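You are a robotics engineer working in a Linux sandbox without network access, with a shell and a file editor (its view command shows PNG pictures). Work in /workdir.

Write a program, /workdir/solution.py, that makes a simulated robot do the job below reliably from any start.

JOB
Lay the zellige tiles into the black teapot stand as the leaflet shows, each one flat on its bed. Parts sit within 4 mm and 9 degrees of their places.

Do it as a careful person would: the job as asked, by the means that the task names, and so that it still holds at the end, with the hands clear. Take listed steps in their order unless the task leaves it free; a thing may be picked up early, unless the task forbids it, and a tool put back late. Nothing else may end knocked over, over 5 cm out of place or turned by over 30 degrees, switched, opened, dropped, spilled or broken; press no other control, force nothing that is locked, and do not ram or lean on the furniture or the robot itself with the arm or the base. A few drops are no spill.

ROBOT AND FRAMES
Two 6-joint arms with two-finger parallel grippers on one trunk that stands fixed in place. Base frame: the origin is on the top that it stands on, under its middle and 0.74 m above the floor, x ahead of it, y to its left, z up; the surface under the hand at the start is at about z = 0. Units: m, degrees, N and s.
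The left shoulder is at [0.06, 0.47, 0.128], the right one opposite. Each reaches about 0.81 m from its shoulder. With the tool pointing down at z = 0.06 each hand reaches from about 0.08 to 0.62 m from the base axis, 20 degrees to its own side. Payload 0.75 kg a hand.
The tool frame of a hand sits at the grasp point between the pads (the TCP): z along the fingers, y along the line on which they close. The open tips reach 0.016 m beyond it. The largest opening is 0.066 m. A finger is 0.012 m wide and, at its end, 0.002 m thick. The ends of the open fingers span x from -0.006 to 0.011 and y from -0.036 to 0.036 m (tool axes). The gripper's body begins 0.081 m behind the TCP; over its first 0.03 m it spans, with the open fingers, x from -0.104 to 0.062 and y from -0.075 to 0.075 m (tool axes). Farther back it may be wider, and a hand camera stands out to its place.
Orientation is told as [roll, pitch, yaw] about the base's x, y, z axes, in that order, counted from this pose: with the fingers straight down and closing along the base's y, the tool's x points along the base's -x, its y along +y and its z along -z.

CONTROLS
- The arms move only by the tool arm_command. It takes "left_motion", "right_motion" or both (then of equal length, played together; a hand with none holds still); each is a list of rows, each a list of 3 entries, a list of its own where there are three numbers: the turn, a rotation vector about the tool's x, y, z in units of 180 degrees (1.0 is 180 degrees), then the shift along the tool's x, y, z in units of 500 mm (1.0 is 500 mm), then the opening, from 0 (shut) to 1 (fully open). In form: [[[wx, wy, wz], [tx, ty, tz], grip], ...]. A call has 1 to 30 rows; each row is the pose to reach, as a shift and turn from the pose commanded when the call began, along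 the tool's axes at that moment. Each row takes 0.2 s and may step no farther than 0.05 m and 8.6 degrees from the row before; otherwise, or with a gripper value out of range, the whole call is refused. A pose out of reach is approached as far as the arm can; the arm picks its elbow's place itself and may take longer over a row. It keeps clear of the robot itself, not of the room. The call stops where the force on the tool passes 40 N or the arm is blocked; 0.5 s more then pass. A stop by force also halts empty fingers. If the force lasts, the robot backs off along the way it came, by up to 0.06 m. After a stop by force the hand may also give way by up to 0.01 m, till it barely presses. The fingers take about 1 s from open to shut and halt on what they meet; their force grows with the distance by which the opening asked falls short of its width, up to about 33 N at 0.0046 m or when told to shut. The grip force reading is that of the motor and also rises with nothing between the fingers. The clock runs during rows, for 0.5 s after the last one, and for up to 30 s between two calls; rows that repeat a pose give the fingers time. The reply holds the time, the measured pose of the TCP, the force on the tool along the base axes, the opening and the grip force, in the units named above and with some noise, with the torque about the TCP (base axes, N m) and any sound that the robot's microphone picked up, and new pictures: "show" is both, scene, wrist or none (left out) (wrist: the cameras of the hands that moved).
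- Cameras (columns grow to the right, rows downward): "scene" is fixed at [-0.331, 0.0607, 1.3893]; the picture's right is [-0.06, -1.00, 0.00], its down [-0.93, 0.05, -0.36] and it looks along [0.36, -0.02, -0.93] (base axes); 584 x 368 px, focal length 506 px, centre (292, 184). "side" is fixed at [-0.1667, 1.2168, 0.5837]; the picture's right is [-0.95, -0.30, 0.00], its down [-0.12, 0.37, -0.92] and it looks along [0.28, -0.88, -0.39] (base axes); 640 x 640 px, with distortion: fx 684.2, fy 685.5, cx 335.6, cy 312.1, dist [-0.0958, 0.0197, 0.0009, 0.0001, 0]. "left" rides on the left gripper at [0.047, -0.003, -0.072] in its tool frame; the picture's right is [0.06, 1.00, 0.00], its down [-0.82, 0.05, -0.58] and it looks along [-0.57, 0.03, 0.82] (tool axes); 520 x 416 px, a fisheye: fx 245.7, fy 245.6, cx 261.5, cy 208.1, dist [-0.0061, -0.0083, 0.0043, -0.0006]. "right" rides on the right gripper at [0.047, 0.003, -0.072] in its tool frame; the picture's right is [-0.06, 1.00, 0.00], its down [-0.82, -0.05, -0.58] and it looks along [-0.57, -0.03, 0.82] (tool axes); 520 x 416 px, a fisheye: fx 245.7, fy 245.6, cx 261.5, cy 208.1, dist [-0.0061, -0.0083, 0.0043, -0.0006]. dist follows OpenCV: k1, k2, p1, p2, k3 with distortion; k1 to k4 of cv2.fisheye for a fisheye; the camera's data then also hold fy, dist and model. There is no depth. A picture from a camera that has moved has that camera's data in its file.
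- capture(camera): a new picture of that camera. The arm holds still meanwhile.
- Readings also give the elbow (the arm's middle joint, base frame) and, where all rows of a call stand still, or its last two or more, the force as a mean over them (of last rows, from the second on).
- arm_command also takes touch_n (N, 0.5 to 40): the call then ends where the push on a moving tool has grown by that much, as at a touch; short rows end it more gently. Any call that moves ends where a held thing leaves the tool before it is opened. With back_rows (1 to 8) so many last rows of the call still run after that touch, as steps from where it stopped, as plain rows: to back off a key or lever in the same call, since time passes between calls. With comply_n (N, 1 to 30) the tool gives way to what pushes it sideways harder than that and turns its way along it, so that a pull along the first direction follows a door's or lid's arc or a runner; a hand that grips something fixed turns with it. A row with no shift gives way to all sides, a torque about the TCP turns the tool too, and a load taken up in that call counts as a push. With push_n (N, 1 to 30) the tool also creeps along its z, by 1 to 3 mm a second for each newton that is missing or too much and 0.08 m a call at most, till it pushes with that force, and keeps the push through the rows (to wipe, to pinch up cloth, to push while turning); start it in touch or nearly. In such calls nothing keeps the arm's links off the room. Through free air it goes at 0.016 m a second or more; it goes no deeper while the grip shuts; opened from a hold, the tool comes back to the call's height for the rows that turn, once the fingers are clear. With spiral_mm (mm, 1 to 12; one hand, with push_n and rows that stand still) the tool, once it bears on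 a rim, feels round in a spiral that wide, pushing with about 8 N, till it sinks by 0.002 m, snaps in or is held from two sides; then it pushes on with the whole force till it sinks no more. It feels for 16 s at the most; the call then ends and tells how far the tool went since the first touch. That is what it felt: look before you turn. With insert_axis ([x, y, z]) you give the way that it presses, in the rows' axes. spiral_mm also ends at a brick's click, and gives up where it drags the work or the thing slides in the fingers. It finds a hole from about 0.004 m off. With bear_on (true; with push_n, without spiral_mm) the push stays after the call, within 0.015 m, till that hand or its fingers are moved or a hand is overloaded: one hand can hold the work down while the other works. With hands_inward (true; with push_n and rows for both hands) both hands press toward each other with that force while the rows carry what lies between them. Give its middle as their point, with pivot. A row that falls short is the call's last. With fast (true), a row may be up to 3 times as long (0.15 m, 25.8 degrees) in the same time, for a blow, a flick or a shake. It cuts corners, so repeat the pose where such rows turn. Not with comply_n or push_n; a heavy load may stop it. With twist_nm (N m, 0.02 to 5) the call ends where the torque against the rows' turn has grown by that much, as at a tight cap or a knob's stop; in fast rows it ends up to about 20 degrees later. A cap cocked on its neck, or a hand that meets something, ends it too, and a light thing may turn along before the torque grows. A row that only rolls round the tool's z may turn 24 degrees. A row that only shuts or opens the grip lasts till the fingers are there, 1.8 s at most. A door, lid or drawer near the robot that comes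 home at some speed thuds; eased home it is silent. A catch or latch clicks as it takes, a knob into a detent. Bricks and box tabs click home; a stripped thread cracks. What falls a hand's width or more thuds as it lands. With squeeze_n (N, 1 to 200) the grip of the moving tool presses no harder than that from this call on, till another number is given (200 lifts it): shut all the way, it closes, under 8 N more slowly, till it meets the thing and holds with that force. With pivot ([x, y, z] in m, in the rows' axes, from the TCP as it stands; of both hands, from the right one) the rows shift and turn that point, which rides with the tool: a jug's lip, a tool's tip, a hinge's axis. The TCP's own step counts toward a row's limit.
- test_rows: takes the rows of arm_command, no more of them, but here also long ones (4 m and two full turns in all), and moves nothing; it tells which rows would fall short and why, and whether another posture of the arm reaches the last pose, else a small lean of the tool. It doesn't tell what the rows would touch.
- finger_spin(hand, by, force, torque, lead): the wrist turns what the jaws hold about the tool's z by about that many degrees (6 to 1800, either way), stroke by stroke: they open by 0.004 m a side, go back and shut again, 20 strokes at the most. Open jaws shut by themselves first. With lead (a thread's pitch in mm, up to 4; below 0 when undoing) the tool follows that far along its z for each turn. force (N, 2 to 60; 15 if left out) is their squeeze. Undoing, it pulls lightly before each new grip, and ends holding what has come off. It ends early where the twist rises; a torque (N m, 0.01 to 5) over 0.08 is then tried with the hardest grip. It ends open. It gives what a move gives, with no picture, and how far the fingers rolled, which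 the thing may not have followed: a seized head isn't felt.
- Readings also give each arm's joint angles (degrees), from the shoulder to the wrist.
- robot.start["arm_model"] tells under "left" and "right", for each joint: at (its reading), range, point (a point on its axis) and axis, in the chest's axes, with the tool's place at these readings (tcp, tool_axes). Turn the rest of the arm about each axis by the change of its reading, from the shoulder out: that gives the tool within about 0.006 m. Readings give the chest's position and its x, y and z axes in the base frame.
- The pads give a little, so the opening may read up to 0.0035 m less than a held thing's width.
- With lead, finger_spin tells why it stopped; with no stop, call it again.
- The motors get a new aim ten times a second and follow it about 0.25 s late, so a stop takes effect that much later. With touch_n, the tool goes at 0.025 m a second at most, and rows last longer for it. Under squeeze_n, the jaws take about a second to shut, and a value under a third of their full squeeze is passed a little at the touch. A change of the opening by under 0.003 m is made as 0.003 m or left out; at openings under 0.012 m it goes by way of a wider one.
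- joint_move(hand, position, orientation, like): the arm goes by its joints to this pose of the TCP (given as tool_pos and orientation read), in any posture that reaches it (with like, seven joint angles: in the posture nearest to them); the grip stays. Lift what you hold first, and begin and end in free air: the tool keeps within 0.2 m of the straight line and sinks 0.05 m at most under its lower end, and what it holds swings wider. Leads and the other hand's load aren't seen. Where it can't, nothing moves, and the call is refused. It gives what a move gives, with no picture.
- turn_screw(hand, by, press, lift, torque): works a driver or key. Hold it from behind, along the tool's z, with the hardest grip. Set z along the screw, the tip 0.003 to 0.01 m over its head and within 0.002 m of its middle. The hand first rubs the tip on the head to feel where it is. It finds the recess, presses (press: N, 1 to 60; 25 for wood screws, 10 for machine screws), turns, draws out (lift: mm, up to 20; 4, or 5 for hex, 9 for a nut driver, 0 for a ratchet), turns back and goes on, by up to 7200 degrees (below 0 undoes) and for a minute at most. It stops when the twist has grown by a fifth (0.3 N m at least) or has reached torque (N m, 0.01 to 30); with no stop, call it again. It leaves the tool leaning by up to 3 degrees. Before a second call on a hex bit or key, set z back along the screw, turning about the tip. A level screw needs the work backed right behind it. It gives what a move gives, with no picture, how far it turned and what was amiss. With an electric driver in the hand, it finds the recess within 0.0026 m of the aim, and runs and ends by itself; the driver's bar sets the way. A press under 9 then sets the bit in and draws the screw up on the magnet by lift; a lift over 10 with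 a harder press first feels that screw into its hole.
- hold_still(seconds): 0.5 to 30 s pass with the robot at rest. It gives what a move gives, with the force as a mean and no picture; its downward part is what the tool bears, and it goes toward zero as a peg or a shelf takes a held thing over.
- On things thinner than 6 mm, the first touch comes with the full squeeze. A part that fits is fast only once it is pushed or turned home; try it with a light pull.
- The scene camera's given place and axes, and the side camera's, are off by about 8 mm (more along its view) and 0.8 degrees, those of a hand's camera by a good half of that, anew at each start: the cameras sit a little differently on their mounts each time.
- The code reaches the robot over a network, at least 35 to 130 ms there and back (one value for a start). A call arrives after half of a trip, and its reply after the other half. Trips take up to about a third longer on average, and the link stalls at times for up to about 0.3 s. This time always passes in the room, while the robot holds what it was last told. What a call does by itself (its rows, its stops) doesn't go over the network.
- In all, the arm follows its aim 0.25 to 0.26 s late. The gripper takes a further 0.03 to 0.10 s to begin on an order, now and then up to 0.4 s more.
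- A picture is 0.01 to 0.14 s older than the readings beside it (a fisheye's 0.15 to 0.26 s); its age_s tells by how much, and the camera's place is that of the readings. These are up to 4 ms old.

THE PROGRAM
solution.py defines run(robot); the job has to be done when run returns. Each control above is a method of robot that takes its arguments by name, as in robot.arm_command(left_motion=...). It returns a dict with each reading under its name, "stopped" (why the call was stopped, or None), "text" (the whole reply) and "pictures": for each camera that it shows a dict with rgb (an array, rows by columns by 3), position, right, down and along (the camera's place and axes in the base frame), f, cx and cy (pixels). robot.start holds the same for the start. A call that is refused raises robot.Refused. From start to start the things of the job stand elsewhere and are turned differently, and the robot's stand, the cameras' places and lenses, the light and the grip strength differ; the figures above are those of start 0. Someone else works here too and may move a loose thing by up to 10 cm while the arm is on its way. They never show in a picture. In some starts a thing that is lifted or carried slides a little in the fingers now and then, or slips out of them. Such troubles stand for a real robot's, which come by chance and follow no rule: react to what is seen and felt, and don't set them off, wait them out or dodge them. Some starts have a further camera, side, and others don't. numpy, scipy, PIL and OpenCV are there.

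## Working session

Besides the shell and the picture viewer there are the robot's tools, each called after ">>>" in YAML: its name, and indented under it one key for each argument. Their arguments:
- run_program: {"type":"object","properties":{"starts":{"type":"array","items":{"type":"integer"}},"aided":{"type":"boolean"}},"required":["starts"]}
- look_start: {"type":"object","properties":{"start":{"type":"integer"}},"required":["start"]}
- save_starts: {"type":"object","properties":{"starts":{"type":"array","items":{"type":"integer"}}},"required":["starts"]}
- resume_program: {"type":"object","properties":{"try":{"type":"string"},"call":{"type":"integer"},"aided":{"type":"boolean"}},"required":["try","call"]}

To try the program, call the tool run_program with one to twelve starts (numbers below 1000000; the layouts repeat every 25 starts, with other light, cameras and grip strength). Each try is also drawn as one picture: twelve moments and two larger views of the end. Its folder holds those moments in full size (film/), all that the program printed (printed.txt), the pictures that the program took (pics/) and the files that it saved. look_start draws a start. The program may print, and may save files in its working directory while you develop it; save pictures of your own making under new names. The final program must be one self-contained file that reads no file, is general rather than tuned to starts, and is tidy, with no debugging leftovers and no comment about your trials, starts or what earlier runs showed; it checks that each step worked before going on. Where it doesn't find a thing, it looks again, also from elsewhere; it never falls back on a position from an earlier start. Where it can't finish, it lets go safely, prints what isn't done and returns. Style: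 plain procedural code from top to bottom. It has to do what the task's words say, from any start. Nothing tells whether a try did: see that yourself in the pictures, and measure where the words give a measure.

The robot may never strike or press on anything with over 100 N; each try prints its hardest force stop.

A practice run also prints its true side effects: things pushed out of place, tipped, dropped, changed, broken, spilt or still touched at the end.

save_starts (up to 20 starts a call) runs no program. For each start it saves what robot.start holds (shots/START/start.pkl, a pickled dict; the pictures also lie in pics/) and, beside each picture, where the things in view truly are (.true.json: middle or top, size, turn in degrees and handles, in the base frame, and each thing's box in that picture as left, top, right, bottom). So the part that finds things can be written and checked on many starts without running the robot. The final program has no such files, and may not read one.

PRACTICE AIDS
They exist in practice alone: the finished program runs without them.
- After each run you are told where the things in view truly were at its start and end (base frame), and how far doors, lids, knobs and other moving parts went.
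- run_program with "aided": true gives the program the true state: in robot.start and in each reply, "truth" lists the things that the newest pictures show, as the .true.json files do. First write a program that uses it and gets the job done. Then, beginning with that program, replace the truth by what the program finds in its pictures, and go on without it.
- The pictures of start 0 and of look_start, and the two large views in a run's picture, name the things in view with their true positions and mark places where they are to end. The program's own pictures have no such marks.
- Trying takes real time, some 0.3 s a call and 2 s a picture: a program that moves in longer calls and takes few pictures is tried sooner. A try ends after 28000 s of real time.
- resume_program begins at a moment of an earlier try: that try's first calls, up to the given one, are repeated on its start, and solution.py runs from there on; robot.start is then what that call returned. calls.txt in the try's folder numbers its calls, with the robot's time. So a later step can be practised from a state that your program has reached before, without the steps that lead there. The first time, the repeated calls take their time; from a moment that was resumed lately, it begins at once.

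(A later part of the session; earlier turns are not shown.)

```bash
cd /workdir/dev; cat p5_setup.py p6_tiles.py p7_plan.py
```

```text
# ---------------------------------------------------------------- finding the stand, and the arms' errors from it

RIM_MARKS = np.concatenate([at_height(polar(r, np.arange(8) * EIGHTH), RIM_Z) for r in (0.06, 0.1)])
# Height of the fingertips, turn and pitch of the hand for the looks at the stand.
STAND_LOOKS = [(0.2, 0, 0), (0.1, 60, 0), (0.16, -60, 10), (0.24, 0, -15), (0.08, -10, 0), (0.12, -100, -10)]


def find_mounts(world):
    for arm in world.arms:
        fits = []
        for shift in ((0, 0, 0), (0.03, -0.05 * arm.side, -0.05), (0.04, 0.05 * arm.side, -0.1)):
            jump(arm, joints_for(arm, shifted(resting_pose(arm), *shift)))
            set_opening(arm, FULL_OPENING)
            look(arm)
            fits.append(find_mount(arm.reply["pictures"][arm.name], arm.mount, arm.opening))
            if fits[-1][1] > 0.85:
                break
        arm.mount = max(fits, key=lambda fit: fit[1])[0]


def fit_offsets(world, sightings):
    """The joints' offsets and the stand's place that explain all sightings; gives the worst miss in pixels."""
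    def misses(x):
        stand = start @ flat(x[12], x[13], 0, x[14])
        result = []
        for arm, q, view, seen_at in sightings:
            camera = forward(arm, q + (x[:6] if arm is world.arms[0] else x[6:12])) @ arm.mount
            pixels = project(view, apply(seen_at, RIM_MARKS))
            result.append((project(view, apply(view.pose @ inv(camera) @ stand, RIM_MARKS)) - pixels)[is_clear(view, pixels)].ravel())
        return result

    start, spread = world.stand, np.r_[[3 * DEG] * 12, 0.05, 0.05, 1]
    x = least_squares(lambda x: np.concatenate(misses(x) + [x / spread]), np.r_[world.arms[0].offsets, world.arms[1].offsets, 0, 0, 0],
                      loss="soft_l1", x_scale=0.01).x
    world.arms[0].offsets, world.arms[1].offsets, world.stand = x[:6], x[6:12], start @ flat(x[12], x[13], 0, x[14])
    return max(np.sqrt(np.mean(miss ** 2)) for miss in misses(x))


def calibrate(world):
    """Looks at the empty stand from several sides with each hand; tells whether all looks agree."""
    sightings, worst = [], np.inf
    for arm in world.arms:
        call_up(world, arm)
        for height, turn, pitch in STAND_LOOKS:
            travel(world, arm, facing(world, arm, world.stand[:2, 3], height, turn * DEG * arm.side, pitch * DEG))
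            view = look(arm)
            rough, _ = seek_stand(view, world.stand[:2, 3], (0.12, 0.12))
            fit = lock_on_stand(view, rough, [])
            if fit.share < 0.6 or fit.count < 150:
                continue
            if not sightings:
                world.stand = level(fit.pose, 0)
            eighths = round((yaw_of(world.stand) - yaw_of(fit.pose)) / EIGHTH)
            sightings.append((arm, arm.q, view, fit.pose @ flat(0, 0, 0, eighths * EIGHTH)))
            worst = fit_offsets(world, sightings)
    return worst < 2 and all(sum(sighting[0] is arm for sighting in sightings) >= 3 for arm in world.arms)


def set_up(robot):
    """Finds the cameras' mounts, the leaflet, the stand and the joints' offsets."""
    world = SimpleNamespace(robot=robot, arms=[make_arm(robot, name) for name in SHOULDERS], laid={}, loose=[], failed=[])
    find_mounts(world)
    for _ in range(4):
        for arm in world.arms:
            jump(arm, joints_for(arm, resting_pose(arm)))
        picture = robot.capture(camera="scene")["pictures"]["scene"]
        view = make_view(picture, given_pose(picture))
        world.stand, _ = seek_stand(view, (0.3, 0), (0.18, 0.28))
        world.leaflet, seen_from_above = seek_leaflet(view), world.stand
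        if calibrate(world):
            error = world.stand[:2, 3] - seen_from_above[:2, 3]
            world.leaflet = shifted(world.leaflet, *error * (np.linalg.norm(error) < 45 * MM))
            world.stand = flat(*world.stand[:2, 3], 0, wrap(yaw_of(world.stand), EIGHTH))
            return world
    raise Setback("the teapot stand could not be located")

# ---------------------------------------------------------------- finding the loose tiles

CELL = 1.5 * MM
# Where the fingertips go for a survey (x, y on the arm's own side) and the way the camera faces; the later rounds are for what is missing.
SURVEYS = [[(0.28, 0.1, -90), (0.28, 0.31, -90), (0.28, 0.52, -90)],
           [(0.4, 0.25, 0), (0.14, 0.2, -160), (0.42, 0.5, 20), (0.22, 0.56, 150), (0.25, 0.0, -60)]]


def glazes(rgb, seen):
    """Which cells of a map have the colour of each kind of tile, which are bright as with glare, and which show wood."""
    r, g, b = np.moveaxis(np.log(rgb + 8), -1, 0)
    usual = np.median(rgb[seen & (b - r <= np.percentile((b - r)[seen], 60))], 0)
    filled = np.where((seen & (rgb[..., 0] > 0.45 * usual[0]))[..., None], rgb, usual).astype(np.uint8)
    wood = np.log(cv2.resize(cv2.medianBlur(filled[::4, ::4].copy(), 15), rgb.shape[1::-1]) + 8.0)
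    more_r, more_g, more_b = np.moveaxis(np.log(rgb + 8) - wood, -1, 0)
    greener, paler = more_g - (more_r + more_b) / 2, more_b - more_r
    masks = {"star": (greener > 0.11) & (paler < -0.1) & (more_r > 0),
             "blue": (b - g > 0.1) & (more_b > -0.3),
             "green": (greener > 0.11) & (paler > 0.3) & (more_g > -0.6)}
    masks["white"] = (more_b > 0.42) & (paler > 0.12) & ~masks["blue"] & ~masks["green"]
    return {kind: mask & seen for kind, mask in masks.items()}, (more_g > 0.27) & seen, (np.abs(paler) < 0.22) & (np.abs(greener) < 0.12) & seen


def stencil(kind, yaw, side_shift):
    """Plus where a map shows a tile's glaze, top and side, and minus in a band around that."""
    inside = np.zeros((57, 57), np.uint8)
    outline = apply(flat(0, 0, 0, yaw), at_height(OUTLINE[kind], 0))[:, :2]
    for share in (-0.5, 0, 0.5):
        cv2.fillPoly(inside, [np.round(((outline + share * side_shift) / CELL + 28) * 8).astype(np.int32)], 1, shift=3)
    band = cv2.dilate(inside, cv2.getStructuringElement(cv2.MORPH_ELLIPSE, (7, 7))) - inside
    return ((inside - 1.0 * band) / inside.sum()).astype(np.float32)


def fit_tile(view, kind, pose, spread, reaches):
    return fit_pose([view], lambda _, eye: tile_edges(kind, eye), pose, spread, reaches)


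def fit_lying(view, kind, pose, slack, height_slack=1.5 * MM):
    """Fits a tile that lies flat, from a pose that may be off by the slack."""
    reach = max(slack * view.focal[0] / np.linalg.norm(pose[:3, 3] - view.pose[:3, 3]), 2.5)
    return fit_tile(view, kind, pose, [2 * slack, 2 * slack, height_slack, 0.5 * DEG, 0.5 * DEG, 10 * DEG], np.geomspace(reach, 1.5, 4))


def spot_tiles(view, z, centre, half, allowed):
    """The tiles that lie with their tops at a height, in a window and there only where allowed(places) says so."""
    rgb, seen, places = top_view(view, centre, (half, half), CELL, z)
    masks, bright, wood = glazes(rgb, seen)
    eye, tiles, open_ground = view.pose[:3, 3], [], allowed(places)
    for kind, coloured in masks.items():
        area = cv2.contourArea((OUTLINE[kind] / CELL).astype(np.float32))
        mask = coloured if kind == "white" else coloured | bright & (cv2.dilate(np.uint8(coloured), np.ones((25, 25))) > 0)
        votes = np.pad(np.float32(2.0 * mask - seen), 60)
        _, labels, boxes, middles = cv2.connectedComponentsWithStats(np.uint8(mask & open_ground))
        for (left, top, width, height, size), middle, colour in zip(boxes, middles, np.bincount(labels[coloured & open_ground])):
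            if colour < 0.2 * area or not 0.5 * area < size < 4 * area:
                continue
            side_shift = (eye[:2] - places[int(middle[1]), int(middle[0])]) * GLAZE / (eye[2] - z)
            window = votes[top + 32:top + height + 88, left + 32:left + width + 88].copy()
            yaws = np.arange(0, SYMMETRY[kind], 7.5 * DEG)
            stencils = [stencil(kind, yaw, side_shift) for yaw in yaws]
            for _ in range(int(size / area / 1.8) + 1):
                scores = np.array([cv2.matchTemplate(window, s, cv2.TM_CCORR) for s in stencils])
                turn, row, col = np.unravel_index(np.argmax(scores), scores.shape)
                window[row:row + 57, col:col + 57][stencils[turn] > 0] = -1
                if scores.max() < 0.7:
                    break
                place = places[top + row, left + col] - side_shift / 2
                flips = (0, np.pi) if SYMMETRY[kind] > np.pi else (0,)
                fit = best_fit(fit_lying(view, kind, flat(*place, z, yaws[turn] + flip), 3 * MM) for flip in flips)
                around = np.abs(np.linalg.norm(places[::3, ::3] - place, axis=-1) - 40 * MM) < 5 * MM
                if fit.share > 0.55 and fit.count > 30 and wood[::3, ::3][around].sum() > 0.3 * seen[::3, ::3][around].sum():
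                    tiles.append(SimpleNamespace(kind=kind, pose=fit.pose, seen_from=np.linalg.norm(fit.pose[:3, 3] - eye)))
    return tiles


def cover_leaflet(world, view):
    half = LEAFLET_WIDTH / 2 + 10 * MM
    cover(view, apply(world.leaflet, leaflet_points([half, half, -half, -half], [0, LEAFLET_HEIGHT, LEAFLET_HEIGHT, 0])), 1)


def note_tiles(world, view):
    """Brings the list of loose tiles up to date with a picture."""
    def on_table(places):
        near = np.linalg.norm(places - eye[:2], axis=-1) < 1.15 * eye[2]
        beside_stand = np.linalg.norm(places - world.stand[:2, 3], axis=-1) > STAND_RADIUS
        return near & beside_stand & (np.abs(places[..., 0] - 0.27) < 0.45) & (np.abs(places[..., 1]) < 0.78)

    eye = view.pose[:3, 3]
    cover_leaflet(world, view)
    found = spot_tiles(view, THICK, eye[:2], 1.2 * eye[2], on_table)
    for tile in found:
        same = [old for old in world.loose if gap(old.pose, tile.pose) < (25 if old.kind == tile.kind else 12) * MM]
        if all(tile.seen_from < 1.3 * old.seen_from for old in same):
            world.loose = [old for old in world.loose if not any(old is other for other in same)] + [tile]
    return found

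# ---------------------------------------------------------------- choosing tile, arm, grip and slot

# Slots by kind, in the stand's frame: distance from the middle and direction.
SLOTS = {"star": [(0.0, 0.0)],
         "blue": [(47.3 * MM, (0.5 + k) * EIGHTH) for k in (0, 2, 4, 6)],
         "green": [(47.3 * MM, (0.5 + k) * EIGHTH) for k in (1, 3, 5, 7)],
         "white": [(58.5 * MM, k * EIGHTH) for k in range(8)]}
# Grips as (turn of the hand, width, place along the tile, depth below its top). The fingers take the star by two notches and
# the others by two parallel sides; a diamond high up, because its neighbours leave no room for a finger.
PETAL_GRIPS = [(yaw, 21.9 * MM, -2 * MM, 9 * MM) for yaw in (0, np.pi)]
GRIPS = {"star": [((k + 0.5) * EIGHTH, 49.7 * MM, 0, 10 * MM) for k in range(8)], "blue": PETAL_GRIPS, "green": PETAL_GRIPS,
         "white": [(k * EIGHTH / 2, 19.8 * MM, 0, 6 * MM) for k in (1, -1, 7, -7)]}
# Grips by the two ends, which only serve to fetch a tile out of a tight spot.
END_GRIPS = {kind: [(yaw, np.ptp(outline[:, 0]), 0, 9 * MM) for yaw in (np.pi / 2, -np.pi / 2) if kind != "star"] for kind, outline in OUTLINE.items()}
TILTS = sorted(itertools.product(np.array([0, -10, 10, -22, 22, -32, 32]) * DEG, np.array([0, -10, 10, -20, 20]) * DEG), key=np.linalg.norm)
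HOVER, FINGER_ROOM, DETOUR = 42 * MM, 7.5 * MM, 7


def slot_pose(slot, outward=0.0, bottom=BED_Z):
    return flat(*polar(slot[0] + outward, slot[1]), bottom + THICK, slot[1])


def grip_pose(grip, pitch=0.0, lean=0.0):
    """The tool's pose in the frame of the tile that it takes."""
    yaw, _, along, depth = grip
    x, y = polar(-depth / 2 * np.tan(pitch), yaw)
    return pointing_down(along + x, y, 3 * MM * abs(np.sin(pitch)) - depth, yaw, pitch, lean)


def strain(world, arm, T, width):
    """How awkward it is for the arm to work at a pose and just above it; infinite where it cannot."""
    above = shifted(T, z=HOVER if tips_of(T)[2] < THICK else 30 * MM)
    if not (in_range(arm, above) and in_range(arm, T)):
        return np.inf
    opening, q = min(width + 2 * FINGER_ROOM, FULL_OPENING), joints_for(arm, above)
    room = min(clearance(world, T, opening), clearance(world, above, opening))
    if room < 0:
        return np.inf
    failures = sum(6 * np.exp(-np.sum(turn_of(inv(T) @ old) ** 2) / (15 * DEG) ** 2)
                   for other, old in world.failed if other is arm and np.linalg.norm(tips_of(old) - tips_of(T)) < 15 * MM)
    return failures + 12 * max(0, 1 - room / (24 * MM)) ** 2 + max(0, 1.5 - q[2] / (25 * DEG)) + 0.4 * (q[5] / np.pi) ** 2


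def crowding(world, tile, T, width):
    """How much the stand and the other tiles are in the way of the open fingers."""
    reach = width / 2 + FINGER_ROOM + 3.5 * MM
    fingers = apply(T, [FINGERTIPS + (x, y, 0) for x in (-5 * MM, 5 * MM) for y in (-reach, reach)])
    rooms = [-cv2.pointPolygonTest(np.float32(OUTLINE[other.kind]), tuple(point[:2]), True)
             for other in world.loose if other is not tile and gap(other.pose, T) < 0.1 for point in apply(inv(other.pose), fingers)]
    rooms += list(np.linalg.norm(fingers[:, :2] - world.stand[:2, 3], axis=1) - STAND_RADIUS - 5 * MM)
    return 8 * np.clip(1 - min(rooms) / (6 * MM), 0, 3)


def best_slot(world, arm, kind, in_tile, width):
    """The free slot that the arm serves best with the tool at this pose in the tile's frame: strain, slot, and the tile's turn in it."""
    return min((strain(world, arm, world.stand @ slot_pose(slot) @ flat(0, 0, 0, turn) @ in_tile, width), slot, turn)
               for slot in SLOTS[kind] if slot not in world.laid for turn in np.arange(0, 2 * np.pi - 0.01, SYMMETRY[kind]))


def best_stopover(world, arm):
    """A free place on the table from which one of the arms can take the held tile on to a slot."""
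    kind, in_tile = arm.load.kind, inv(arm.load.pose)
    onward = [(other, grip, min(best_slot(world, other, kind, grip_pose(grip), grip[1])[0], 20)) for other in world.arms for grip in GRIPS[kind][:4]]
    best = (np.inf, None)
    for x, y in itertools.product(np.arange(0.08, 0.52, 0.03), np.arange(-0.54, 0.55, 0.03)):
        place = flat(x, y, THICK, 0)
        room = min([gap(place, world.stand) - 0.085] + [gap(place, tile.pose) for tile in world.loose])
        for pose in (flat(x, y, THICK, yaw) for yaw in np.arange(8) * EIGHTH):
            cost = 40 * max(0, 0.085 - room) + gap(place, tool_pose(arm)) + gap(place, world.stand)
            if room > 62 * MM and cost < best[0]:
                cost += strain(world, arm, pose @ in_tile, arm.load.width)
                if cost < best[0]:
                    cost += min(last + min(strain(world, other, pose @ grip_pose(grip), grip[1]), 20) for other, grip, last in onward)
                    best = min(best, (cost, pose), key=lambda option: option[0])
    return best[1]


def plan(world, kind):
    """The easiest next tile of a kind, with the arm and the grip to take it by, and whether it can go straight to a slot."""
    best = None
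    for (pitch, lean), arm, grip in itertools.product(TILTS, world.arms, GRIPS[kind] + END_GRIPS[kind]):
        by_ends, in_tile, onward = grip not in GRIPS[kind], grip_pose(grip, pitch, lean), None
        for tile in (tile for tile in world.loose if tile.kind == kind and not (by_ends and lean)):
            cost = 8 * abs(pitch) + 25 * abs(lean) + 3 * by_ends + gap(tool_pose(arm), tile.pose)
            if best is None or cost < best.cost:
                cost += strain(world, arm, tile.pose @ in_tile, grip[1])
            if cost < (best.cost if best else np.inf):
                if onward is None and (by_ends or lean or abs(pitch) > 12 * DEG):
                    onward = DETOUR
                elif onward is None:
                    onward = min(best_slot(world, arm, kind, in_tile, grip[1])[0] + 6 * abs(pitch), DETOUR)
                cost += onward + crowding(world, tile, tile.pose @ in_tile, grip[1])
                if best is None or cost < best.cost:
                    best = SimpleNamespace(cost=cost, arm=arm, tile=tile, width=grip[1], depth=grip[3], in_tile=in_tile,
                                           upright=grip_pose(grip, pitch), direct=onward < DETOUR)
    return best
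```

```bash
cd /workdir/dev; cat p8_check.py p8_work.py p9_run.py hook.py; cat mk.sh; cat vw.py; cat dl.py
```

```text
# ---------------------------------------------------------------- checking the mosaic

def see_stand(world, view, expected, slack):
    """The stand's pose in a picture, when it is within the slack of where it is expected."""
    spread = [2 * slack, 2 * slack, 1.5 * MM, 0.7 * DEG, 0.7 * DEG, 2 * DEG]
    fit = fit_stand(view, list(world.laid.values()), expected, spread, np.geomspace(slack / (0.5 * MM), 1.5, 5))
    if fit.share < 0.4 or fit.count < 60:
        raise Setback("the stand is not where it was")
    return fit.pose


def from_stand(view, stand):
    """A copy of the view with its camera told in the stand's frame."""
    return SimpleNamespace(**{**vars(view), "pose": inv(stand) @ view.pose})


def fit_among(views, others, kind, pose, spread, reaches):
    """Fits a tile on the stand by those of its edges that the rim and the other tiles leave in sight."""
    def edges_at(pose, eye):
        edges = tile_edges(kind, eye)
        return edges[in_sight(heights, apply(pose, edges[:, :3] + 0.7 * MM * edges[:, 6:9]) + (0, 0, 0.5 * MM), apply(pose, eye))]

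    heights = height_map(others)
    return fit_pose(views, edges_at, pose, spread, reaches)


def is_seated(world, views, kind, slot):
    """Whether the tile lies flat on the bed in its slot."""
    others = [tile for other, tile in world.laid.items() if other != slot]
    spread = [2.5 * MM, 2.5 * MM, 0.7 * MM * len(views), 1 * DEG * len(views), 1 * DEG * len(views), 4 * DEG]
    fit = fit_among(views, others, kind, slot_pose(slot), spread, (5, 3.5, 2.5, 1.5))
    error = twist_of(inv(slot_pose(slot)) @ fit.pose)
    return fit.share > 0.4 and np.hypot(*error[:2]) < 3.4 * MM and error[2] < 2.5 * MM and tilt_of(fit.pose) < 5 * DEG and abs(error[5]) < 8 * DEG


def look_at_stand(world, arm, turn):
    """A picture from above the stand, told in the stand's frame; finds the stand anew if it has been moved."""
    for height in (0.13, 0.25):
        bearing = np.arctan2(*(world.stand[:2, 3] - arm.shoulder[:2])[::-1]) + turn
        travel(world, arm, safely(world, arm, pointing_down(*world.stand[:2, 3], height, bearing)))
        view = look(arm)
        if arm.load:
            view = covered_by_tile(view, arm.load.kind, tool_pose(arm) @ arm.load.pose)
        rough, _ = seek_stand(view, world.stand[:2, 3], (0.15, 0.15))
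        laid = list(world.laid.values())
        fit = fit_stand(view, laid, world.stand, [10 * MM] * 3 + [2 * DEG] * 3, (9, 6, 4, 2.5, 1.5))
        if fit.share < 0.45:
            fit = lock_on_stand(view, rough @ flat(0, 0, 0, yaw_of(world.stand)), laid)
        if fit.share > 0.45 and fit.count > 100:
            if gap(fit.pose, world.stand) > 5 * MM or abs(yaw_of(inv(world.stand) @ fit.pose)) > 3 * DEG:
                world.stand = level(fit.pose, 0)
            return from_stand(view, fit.pose)
    raise Setback("the stand could not be found again")


def inspect(world):
    """Looks at the mosaic from three sides and strikes from the list of laid tiles those that are not seated."""
    arm = min(world.arms, key=lambda arm: np.linalg.norm(world.stand[:2, 3] - arm.shoulder[:2]))
    call_up(world, arm)
    rise(arm)
    arm.grip = 1.0
    views = [look_at_stand(world, arm, turn * DEG) for turn in (-110, 0, 110)]
    world.laid = {slot: tile for slot, tile in world.laid.items() if is_seated(world, views, tile[0], slot)}
    return views

# ---------------------------------------------------------------- taking and laying a tile

def forget(world, tile):
    world.loose = [other for other in world.loose if other is not tile]


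def is_holding(arm, width):
    return -5 * MM < arm.opening - width < 2.5 * MM


def close_on(world, job, goal):
    """Lowers the open fingers round the tile, shuts them and lifts it."""
    arm = job.arm
    settle(arm, shifted(goal, z=job.depth + 4 * MM), 2.5 * MM, 4.5 * MM)
    settle(arm, goal, 1.8 * MM, 0.7 * MM, 8)
    set_opening(arm, 0)
    if not is_holding(arm, job.width):
        raise Setback(f"the fingers did not close on the {job.tile.kind} tile")
    # The pads centre and square the tile, but leave the errors along them.
    error = twist_of(frame(-FINGERTIPS) @ inv(tool_pose(arm)) @ goal @ frame(FINGERTIPS)) * (1, 0, 1, 0, 1, 0)
    held = frame(FINGERTIPS) @ frame(error[:3], error[3:]) @ frame(-FINGERTIPS) @ inv(job.upright)
    arm.load = SimpleNamespace(kind=job.tile.kind, width=job.width, pose=held)
    rise(arm, max(CRUISE_Z, tips_of(goal)[2] + 25 * MM))


def take(world, job):
    """Takes a tile from the table; tells whether it lay as expected."""
    arm, kind = job.arm, job.tile.kind
    call_up(world, arm)
    rise(arm)
    arm.task = job.tile.pose @ job.in_tile
    arm.grip = min((job.width + 2 * FINGER_ROOM) / FULL_OPENING, 1)
    travel(world, arm, shifted(arm.task, z=HOVER))
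    forget(world, job.tile)
    found = note_tiles(world, look(arm))
    tile = next((tile for tile in found if tile.kind == kind and gap(tile.pose, job.tile.pose) < 15 * MM), None)
    if tile is None:
        raise Setback(f"the {kind} tile is not where it was")
    turn = wrap(yaw_of(tile.pose) - yaw_of(job.tile.pose), SYMMETRY[kind])
    if abs(turn) > 12 * DEG:
        return False
    pose = flat(*tile.pose[:3, 3], yaw_of(job.tile.pose) + turn)
    goal = pose @ job.in_tile
    if not can_reach(arm, [shifted(goal, z=20 * MM), goal] + [shifted(goal, *polar(2.5 * MM, k * np.pi / 2), -4 * MM) for k in range(4)]):
        world.failed.append((arm, arm.task))
        return False
    settle(arm, shifted(goal, z=job.depth + 8 * MM), 2.5 * MM, 3 * MM)
    fit = fit_lying(look(arm), kind, pose, 2.5 * MM, 0.7 * MM)
    if fit.share < 0.45:
        raise Setback(f"the {kind} tile could not be made out")
    forget(world, tile)
    close_on(world, job, level(fit.pose, fit.pose[2, 3]) @ job.in_tile)
    return True


def see_held(view, arm):
    """Brings the tile's pose in the hand up to date, for it may have slid."""
    load, tool = arm.load, tool_pose(arm)
    if not is_holding(arm, load.width):
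        raise Setback(f"the {load.kind} tile left the fingers")
    fit = fit_tile(view, load.kind, tool @ load.pose, [2 * MM, 2 * MM, 0.7 * MM, 1 * DEG, 1.5 * DEG, 2 * DEG], (7, 4, 2.5, 1.5))
    if fit.share < 0.8:
        slid = best_fit(fit_tile(view, load.kind, tool @ frame((x * MM, 0, z * MM)) @ load.pose, [2 * MM] * 3 + [1 * DEG, 2 * DEG, 2 * DEG], (5, 3, 2, 1.5))
                        for x in (-5, 0, 5) for z in (-3, 0, 3))
        fit = slid if slid.count > 1.25 * fit.count else fit
    if fit.share < 0.45:
        raise Setback(f"the {load.kind} tile sits badly in the fingers")
    load.pose = inv(tool) @ fit.pose


def let_go(arm, margin):
    set_opening(arm, arm.load.width + 2 * margin)
    arm.load = None
    nudge(arm, shifted(tool_pose(arm), z=12 * MM))
    rise(arm)


def put_down(world, arm):
    """Sets the held tile down on a free part of the table."""
    load, place = arm.load, best_stopover(world, arm)
    if place is None:
        raise Setback(f"there is no room to put the {load.kind} tile down")
    arm.task = goal = place @ inv(load.pose)
    travel(world, arm, shifted(goal, z=HOVER + 6 * MM))
    settle(arm, shifted(goal, z=10 * MM), 6 * MM, 3 * MM, 4)
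    settle(arm, shifted(goal, z=0.5 * MM), 6 * MM, 1.2 * MM, 4)
    world.loose.append(SimpleNamespace(kind=load.kind, pose=level(tool_pose(arm) @ load.pose, THICK), seen_from=1))
    let_go(arm, 6 * MM)


def lay(world, arm):
    """Lowers the held tile over the rim, slides it in between its neighbours, and lets it down on the bed."""
    def goal(bottom, outward=0.0, aside=0.0):
        return stand @ slot_pose(slot, outward, bottom) @ flat(0, aside, 0, turn) @ inv(load.pose)

    def look_again(slack):
        view = look(arm)
        see_held(view, arm)
        return see_stand(world, covered_by_tile(view, load.kind, tool_pose(arm) @ load.pose), stand, slack)

    load, stand = arm.load, world.stand
    cost, slot, turn = best_slot(world, arm, load.kind, inv(load.pose), load.width)
    if cost == np.inf:
        return put_down(world, arm)
    entry = {"star": 0, "white": 8 * MM}.get(load.kind, 5 * MM)
    arm.task = goal(BED_Z)
    travel(world, arm, goal(48 * MM, entry))
    stand = look_again(6 * MM)
    settle(arm, goal(39 * MM, entry), 2 * MM, 2.5 * MM)
    settle(arm, goal(29.7 * MM, entry), 2 * MM, 1.5 * MM, 8)
    stand = look_again(2.5 * MM)
    settle(arm, goal(29.3 * MM), 1.2 * MM, 1.5 * MM, 6)
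    for outward, aside in np.array([(0, 0), (-1.2, 0), (-0.6, 1.2), (-0.6, -1.2), (1.2, 0)]) * MM:
        stand = look_again(2 * MM)
        settle(arm, goal(28.7 * MM, outward, aside), 0.7 * MM, 1.5 * MM, 8)
        if load.kind == "white":
            # The diamond falls the last bit, since the inner finger has to stay above the petals.
            lowest_tip = min(apply(inv(stand) @ goal(0), [TIP_FRONT, TIP_REAR])[:, 2])
            stops = [(max(TOP_Z + 1.2 * MM - lowest_tip, BED_Z + 0.7 * MM), 0.9 * MM)]
        else:
            stops = [(22.5 * MM, 2 * MM), (BED_Z + 0.7 * MM, 0.9 * MM)]
        if all(settle(arm, goal(bottom, outward, aside), 1.5 * MM, up, 3)[2] > -2.7 * MM for bottom, up in stops):
            break
        settle(arm, goal(29.3 * MM), 2 * MM, 1.5 * MM, 4)
    else:
        raise Setback(f"the {load.kind} tile does not go down into its slot")
    let_go(arm, 6 * MM if load.kind == "star" else 3 * MM)
    arm.grip = 1.0
    view = look(arm)
    world.laid[slot] = (load.kind, slot_pose(slot))
    if not is_seated(world, [from_stand(view, see_stand(world, view, stand, 3 * MM))], load.kind, slot):
        raise Setback(f"the {load.kind} tile does not seem to be seated")

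# ---------------------------------------------------------------- the job

def unaccounted(world, kind):
    return len(SLOTS[kind]) - sum(slot in world.laid for slot in SLOTS[kind]) - sum(tile.kind == kind for tile in world.loose)


def survey(world, kinds):
    """Looks over the table until every tile of these kinds is known."""
    for stops in SURVEYS:
        for arm in sorted(world.arms, key=lambda arm: -gap(tool_pose(arm), resting_pose(arm))):
            for x, y, yaw in stops:
                goal = pointing_down(x, y * arm.side, 0.28, yaw * DEG * arm.side)
                if any(unaccounted(world, kind) > 0 for kind in kinds) and in_range(arm, goal) and clearance(world, goal) > 20 * MM:
                    call_up(world, arm)
                    rise(arm)
                    arm.grip = 1.0
                    travel(world, arm, goal)
                    note_tiles(world, look(arm))


def recover(world, kind):
    """After a setback: empties the hand, and looks where the tile has got to."""
    arm = max(world.arms, key=lambda arm: gap(tool_pose(arm), resting_pose(arm)))
    spot = tips_of(tool_pose(arm))[:2]
    at_stand = np.linalg.norm(spot - world.stand[:2, 3]) < STAND_RADIUS + 40 * MM
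    if arm.task is not None:
        world.failed.append((arm, arm.task))
        arm.task = None
    play(arm, [arm.aim] * 2)
    if arm.load and arm.opening < 5 * MM:
        arm.load = None
    if not arm.load:
        set_opening(arm, min(max(arm.opening + 8 * MM, 20 * MM), FULL_OPENING))
    rise(arm)
    if arm.load:
        if at_stand:
            look_at_stand(world, arm, 0)
        put_down(world, arm)
    arm.grip = 1.0
    rise(arm, 0.12)
    jump(arm, arm.aim)
    if at_stand:
        inspect(world)
    for turn in (0, 100, -100):
        if kind and unaccounted(world, kind) > 0:
            call_up(world, arm)
            yaw = np.arctan2(*(spot - arm.shoulder[:2])[::-1]) + turn * DEG
            travel(world, arm, safely(world, arm, pointing_down(*spot, 0.18, yaw)))
            note_tiles(world, look(arm))


def next_kind(world):
    return next((kind for kind, slots in SLOTS.items() if any(slot not in world.laid for slot in slots)), None)


def advance(world, kind):
    """Brings one tile of the kind to its slot or nearer to it; tells whether there was one to work on."""
    job = plan(world, kind)
    if job is None:
        world.loose = [tile for tile in world.loose if tile.kind != kind]
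        survey(world, [kind])
        return plan(world, kind) is not None
    if take(world, job):
        (lay if job.direct else put_down)(world, job.arm)
    job.arm.task = None
    return True


def run(robot):
    world = set_up(robot)
    survey(world, SLOTS)
    troubled, setbacks = False, 0
    while setbacks < 12:
        kind = next_kind(world)
        try:
            if troubled:
                recover(world, kind)
                troubled = False
            elif kind is None:
                inspect(world)
                if next_kind(world) is None:
                    break
            elif not advance(world, kind):
                setbacks += 6
        except Setback as setback:
            print(setback)
            troubled, setbacks = True, setbacks + 1
    for arm in world.arms:
        rise(arm)
        travel(world, arm, resting_pose(arm))

# ======== dev hooks
import pickle,time,traceback,io,builtins
np.set_printoptions(precision=1,suppress=True,linewidth=200)
G=SimpleNamespace(log=[],pics=[],world=None,n=0,calls=0,truth=None,sb=[])
def LOG(*a): G.log.append(' '.join(str(x) for x in a))
def print(*a): LOG('PRINT call',G.calls,*a); G.sb.append(' '.join(map(str,a)))
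def tw(T): return twist_of(T)*[1000,1000,1000,1/DEG,1/DEG,1/DEG]
def _wrap(name,post=None,pre=None):
    f=globals()[name]
    def g(*a,**k):
        if pre: pre(*a,**k)
        o=f(*a,**k)
        if post: post(o,*a,**k)
        return o
    globals()[name]=g
def _look(v,arm):
    p=dict(arm.reply['pictures'][arm.name]); p['rgb']=cv2.imencode('.png',np.asarray(p['rgb'],np.uint8))[1]
    w=G.world; v.idx=len(G.pics); v.pose0=v.pose; G.truth=arm.reply.get('truth')
    G.pics.append(dict(pic=p,tool=tool_pose(arm),mount=arm.mount,opening=arm.opening,arm=arm.name,truth=arm.reply.get('truth'),time=arm.reply['time'],fits=[],call=G.calls,
        laid=dict(w.laid) if w else {},stand=w.stand if w else None,leaflet=w.leaflet if w else None,load=(arm.load.kind,arm.load.pose) if arm.load else None))
    LOG(f'  pic {v.idx} call {G.calls} t={arm.reply["time"]:.0f} {arm.name} tips',tips_of(tool_pose(arm))*1000,'open',round(arm.opening*1000,1))
_wrap('look',_look)
class Spy:
    def __init__(s,r): s.r=r; s.start=r.start; s.Refused=r.Refused
    def __getattr__(s,n):
        def f(**k):
            o=getattr(s.r,n)(**k); G.calls+=1
            if o.get('stopped'): LOG('  STOP call',G.calls,o['stopped'],'|',{k:v for k,v in o.items() if 'tool_pos' in k or 'grip_w' in k})
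            for key,v in o.items():
                if any(x in key for x in ('sound','heard','microphone','short','reach')) and (n!='test_rows' or 'short' in key): LOG('  NOTE call',G.calls,key,str(v)[:140])
            return o
        return f
def _su(w,r): G.world=w; LOG('setup',[a.offsets/DEG for a in w.arms],tw(w.stand),tw(w.leaflet))
_wrap('set_up',_su)
_fp=fit_pose
def fit_pose(views,edges_at,pose,*a,**k):
    o=_fp(views,edges_at,pose,*a,**k); G.last=o
    for view in views:
        if G.world is not None and hasattr(view,'idx'):
            e=moved_edges(view.pose0@inv(view.pose)@o.pose,edges_at(o.pose,apply(inv(o.pose),view.pose[:3,3])))[:,:3].astype(np.float32)
            F=G.pics[view.idx]['fits']; F.append(((o.pose,o.share,o.count),e))
    return o
_wrap('survey',lambda o,w,*a:LOG('survey',{k:sum(t.kind==k for t in w.loose) for k in OUTLINE}))
_wrap('plan',lambda j,w,k:LOG('PLAN',k,None if j is None else f'{j.arm.name} cost {j.cost:.1f} {j.tile.pose[:3,3]*1000} yaw {yaw_of(j.tile.pose)/DEG:.0f} w {j.width*1000:.0f} pitch {180-tilt_of(j.upright)/DEG:.0f} lean {np.linalg.norm(turn_of(inv(j.upright)@j.in_tile))/DEG:.0f} direct {j.direct} room {room_from_robot(j.tile.pose@j.in_tile,min(j.width+.015,.066))*1000:.0f}'))
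_wrap('take',lambda o,w,j:LOG(' take',o,tw(j.arm.load.pose@j.upright) if o else '',round(j.arm.opening*1000,1)))
def _h0(v,arm): G.h=arm.load.pose
def _h1(o,v,arm):
    f=[x for x in G.pics[v.idx]['fits'] if np.allclose(x[0][0],tool_pose(arm)@arm.load.pose)][0]; n=len(G.pics[v.idx]['fits']); G.pics[v.idx]['fits']=[f]
    LOG('   held d',tw(frame(-FINGERTIPS)@arm.load.pose@inv(G.h)@frame(FINGERTIPS)),f'{f[0][1]:.2f} n{n}','tile',(tool_pose(arm)@arm.load.pose)[:3,3]*1000)
_wrap('see_held',_h1,_h0)
_wrap('see_stand',lambda o,w,v,e,s:LOG('   stand d',tw(inv(e)@o),round(G.last.share,2),round(G.last.count)))
_wrap('look_at_stand',lambda o,w,*a:LOG('   look_at_stand',tw(w.stand),round(G.last.share,2),round(G.last.count)))
_wrap('best_stopover',lambda o,*a:LOG(' stopover',None if o is None else tw(o)))
_wrap('recover',None,lambda *a:LOG('RECOVER'))
_wrap('inspect',lambda o,w:LOG('INSPECTED',len(w.laid),truth_errors(G.truth) if G.truth else ''))
_st=settle
def settle(arm,goal,across,up,*a):
    c=G.calls; o=_st(arm,goal,across,up,*a); LOG('    settle z',round(tips_of(goal)[2]*1000,1),is_near(tool_pose(arm),goal,1.7*across,1.7*up),G.calls-c,o*[1000,1000,1000,1/DEG,1/DEG,1/DEG],'F',arm.reply[arm.name+'_force']); return o
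def truth_errors(tr,only=None):
    st=[t for t in tr if 'stand' in t['name']]
    if not st: return
    S=flat(*st[0]['centre'][:2],0,yaw_of(G.world.stand)+wrap(st[0]['yaw']*DEG-yaw_of(G.world.stand),EIGHTH)); out=[]
    for t in tr:
        if 'tile' not in t['name']: continue
        P=inv(S)@flat(*t['centre'],t['yaw']*DEG)
        if np.hypot(*P[:2,3])>0.12: continue
        k={'star':'star','peta':'blue','diam':'white'}[t['name'][:4]]
        sl=min(SLOTS[k]+(SLOTS['green'] if k=='blue' else []),key=lambda s:gap(slot_pose(s),P)); E=inv(slot_pose(sl))@P
        if only is None or only==sl: out.append(f"{t['name'][0]}({E[0,3]*1000:.1f},{E[1,3]*1000:.1f},{wrap(yaw_of(E),SYMMETRY[k])/DEG:.0f}d,z{t['centre'][2]*1000:.0f},t{t['tilt']})")
    return ' '.join(out)
_wrap('is_seated',lambda o,w,vs,kind,slot:LOG(' SEATED',len(vs),o,kind,round(slot[1]/DEG),tw(inv(slot_pose(slot))@G.last.pose),f'{G.last.share:.2f} {G.last.count:.0f}',truth_errors(G.truth,slot) if G.truth else ''))
_run=run
def run(robot):
    t0=time.process_time()
    try: _run(Spy(robot))
    except BaseException: LOG(traceback.format_exc()); builtins.print(traceback.format_exc()[-400:])
    finally:
        open('log.txt','w').write('\n'.join(G.log)+'\n'); pickle.dump(G.pics,open('pics.pkl','wb'))
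        builtins.print('laid',len(G.world.laid) if G.world else None,'cpu',round(time.process_time()-t0),'setbacks',len(G.sb))
cd /workdir/dev; cat p[0-9]_*.py $1 > ../solution.py
"""vw.py run:idx[,idx..] ...  [-c crop] shows pictures with the last fits drawn"""
from dl import *
args=[a for a in sys.argv[1:] if a[0]!='-']; crop='-c' in sys.argv; raw='-r' in sys.argv
ims=[]
for a in args:
    r,ii=a.split(':'); d=glob.glob(f'../runs/{r}')[0]; P=pickle.load(open(d+'/pics.pkl','rb'))
    for i in map(int,ii.split(',')):
        g=P[i]; p=dict(g['pic']); p['rgb']=cv2.imdecode(p['rgb'],1)
        v=make_view(p,g['tool']@g['mount']); cover_fingers(v,g['tool'],g['opening'])
        sc=3 if crop else 1.2
        im=draw(v,[],sc)
        for k,(o,e) in enumerate([] if raw else g['fits'][-2:]): draw(v,e,sc,im,[(0,0,255),(255,0,255)][k])
        if crop: im=im[90*3:290*3,160*3:360*3].copy()
        cv2.putText(im,f"{r} {i%len(P)} "+' '.join(f'{o[1]:.2f}/{o[2]:.0f}' for o,e in g['fits'][-3:]),(3,20),0,.55,(0,255,255),1)
        ims.append(im)
sheet(ims,min(len(ims),2 if len(ims)<=4 else 3))
import pickle, json, time, sys, os
_d=os.path.dirname(os.path.abspath(__file__))
import glob
for _f in sorted(glob.glob(_d+'/p[0-9]_*.py')): exec(compile(open(_f).read(),_f,'exec'))
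np.set_printoptions(precision=2,suppress=True,linewidth=200)
import kin
def draw(view,edges_world,sc=2,im=None,col=(0,0,255),gam=.7):
    if im is None:
        im=cv2.resize(view.rgb[:,:,::-1],None,fx=sc,fy=sc,interpolation=cv2.INTER_CUBIC); im=(255*(np.clip(im,0,255)/255.)**gam).astype(np.uint8)
        m=cv2.resize(view.clear,None,fx=sc,fy=sc,interpolation=cv2.INTER_NEAREST)
        cs,_=cv2.findContours(m,cv2.RETR_LIST,cv2.CHAIN_APPROX_NONE); cv2.drawContours(im,cs,-1,(255,255,0),1)
    if len(edges_world):
        for u in project(view,edges_world[:,:3]):
            cv2.circle(im,tuple(int(round(v)) for v in (u+.5)*sc-.5),1 if sc>2 else 0,col,-1)
    return im
def sheet(ims,cols,name='v.png'):
    H=max(i.shape[0] for i in ims);W=max(i.shape[1] for i in ims)
    ims=[np.pad(i,((0,H-i.shape[0]),(0,W-i.shape[1]),(0,0))) for i in ims]
    while len(ims)%cols: ims.append(np.zeros_like(ims[0]))
    cv2.imwrite(_d+'/'+name,np.vstack([np.hstack(ims[i:i+cols]) for i in range(0,len(ims),cols)]))
def scatter(xs,ys,xr,yr,title='',cs=None,W=330,H=330,grid=(.5,.5)):
    im=np.full((H,W,3),255,np.uint8); X=lambda x:int((x-xr[0])/(xr[1]-xr[0])*W); Y=lambda y:int(H-(y-yr[0])/(yr[1]-yr[0])*H)
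    for g in np.arange(np.ceil(xr[0]/grid[0])*grid[0],xr[1],grid[0]): cv2.line(im,(X(g),0),(X(g),H),(120,)*3 if abs(g)<1e-6 else (225,)*3)
    for g in np.arange(np.ceil(yr[0]/grid[1])*grid[1],yr[1],grid[1]): cv2.line(im,(0,Y(g)),(W,Y(g)),(120,)*3 if abs(g)<1e-6 else (225,)*3)
    pal=[(200,0,0),(0,0,220),(0,150,0),(0,160,200),(160,0,160)]
    for i,(x,y) in enumerate(zip(xs,ys)): cv2.circle(im,(X(x),Y(y)),2,pal[0 if cs is None else int(cs[i])%5],-1)
    cv2.putText(im,title,(3,14),0,.5,(0,0,0),1); cv2.rectangle(im,(0,0),(W-1,H-1),0); return im
```

```bash
cd /workdir/dev; grep -n "pic 10[5-9]" -A3 ../runs/019_start7/log.txt | head -50; python vw.py -c 019_start7:106,107,108,109
```

```text
373:  pic 105 call 467 t=788 left tips [457.3 310.8  23.3] open 34.6
374-    settle z 20.7 True 0 [ 0.6 -0.3 -2.7 -0.1 -0.1  0.8] F [1.5, 0.5, 2.7]
375-    settle z 10.7 True 1 [ 0.4 -0.1  0.1 -0.4 -0.7  0.5] F [-0.7, 0.7, 2.1]
376- take True [-0.1  0.  -1.   0.  -0.9  0. ] 18.2
377:  pic 106 call 472 t=797 left tips [275.9  91.2  55.2] open 18.2
378-   held d [ 0.1  0.3 -0.4  0.2 -0.4 -0.9] 0.83 n1 tile [276.3  91.1  62.5]
379-   stand d [ 0.2  0.2  0.7 -0.2 -0.4  0.2] 0.77 369
380-    settle z 48.1 True 1 [ 0.3 -0.7  0.5  0.3 -0.4 -0.2] F [1.4, -1.6, 0.8]
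--
382:  pic 107 call 475 t=801 left tips [274.2  93.3  39.7] open 18.2
383-   held d [-3.6 -0.   3.9  0.   0.1  2.2] 0.91 n10 tile [276.   89.9  43.1]
384-   stand d [ 0.   0.1 -0.  -0.2 -0.  -0.1] 0.76 317
385-    settle z 42.1 True 3 [ 0.5  1.  -1.6  0.6 -0.7 -0.3] F [0.7, -1.6, -3.8]
386:  pic 108 call 479 t=806 left tips [272.5  87.8  43.9] open 18.2
387-   held d [ 0.1  0.2  0.2  0.1  0.  -0.3] 0.88 n1 tile [274.6  84.7  47.2]
388-   stand d [ 0.  -0.   0.1  0.1  0.   0.1] 0.73 348
389-    settle z 41.9 True 2 [-0.6  0.1  1.1 -0.  -0.1  0.1] F [-2.0, 3.9, 1.8]
--
391:  pic 109 call 486 t=816 left tips [270.5  89.   58.6] open 65.3
392-   stand d [-0.1 -0.1 -0.1  0.   0.1  0. ] 0.65 654
393- SEATED 1 False white 90 [ 1.9 -0.5 -0.   0.1  0.1  0.3] 0.37 33 d(1.6,0.9,-2d,z28,t39)
394-PRINT call 486 the white tile does not seem to be seated
```

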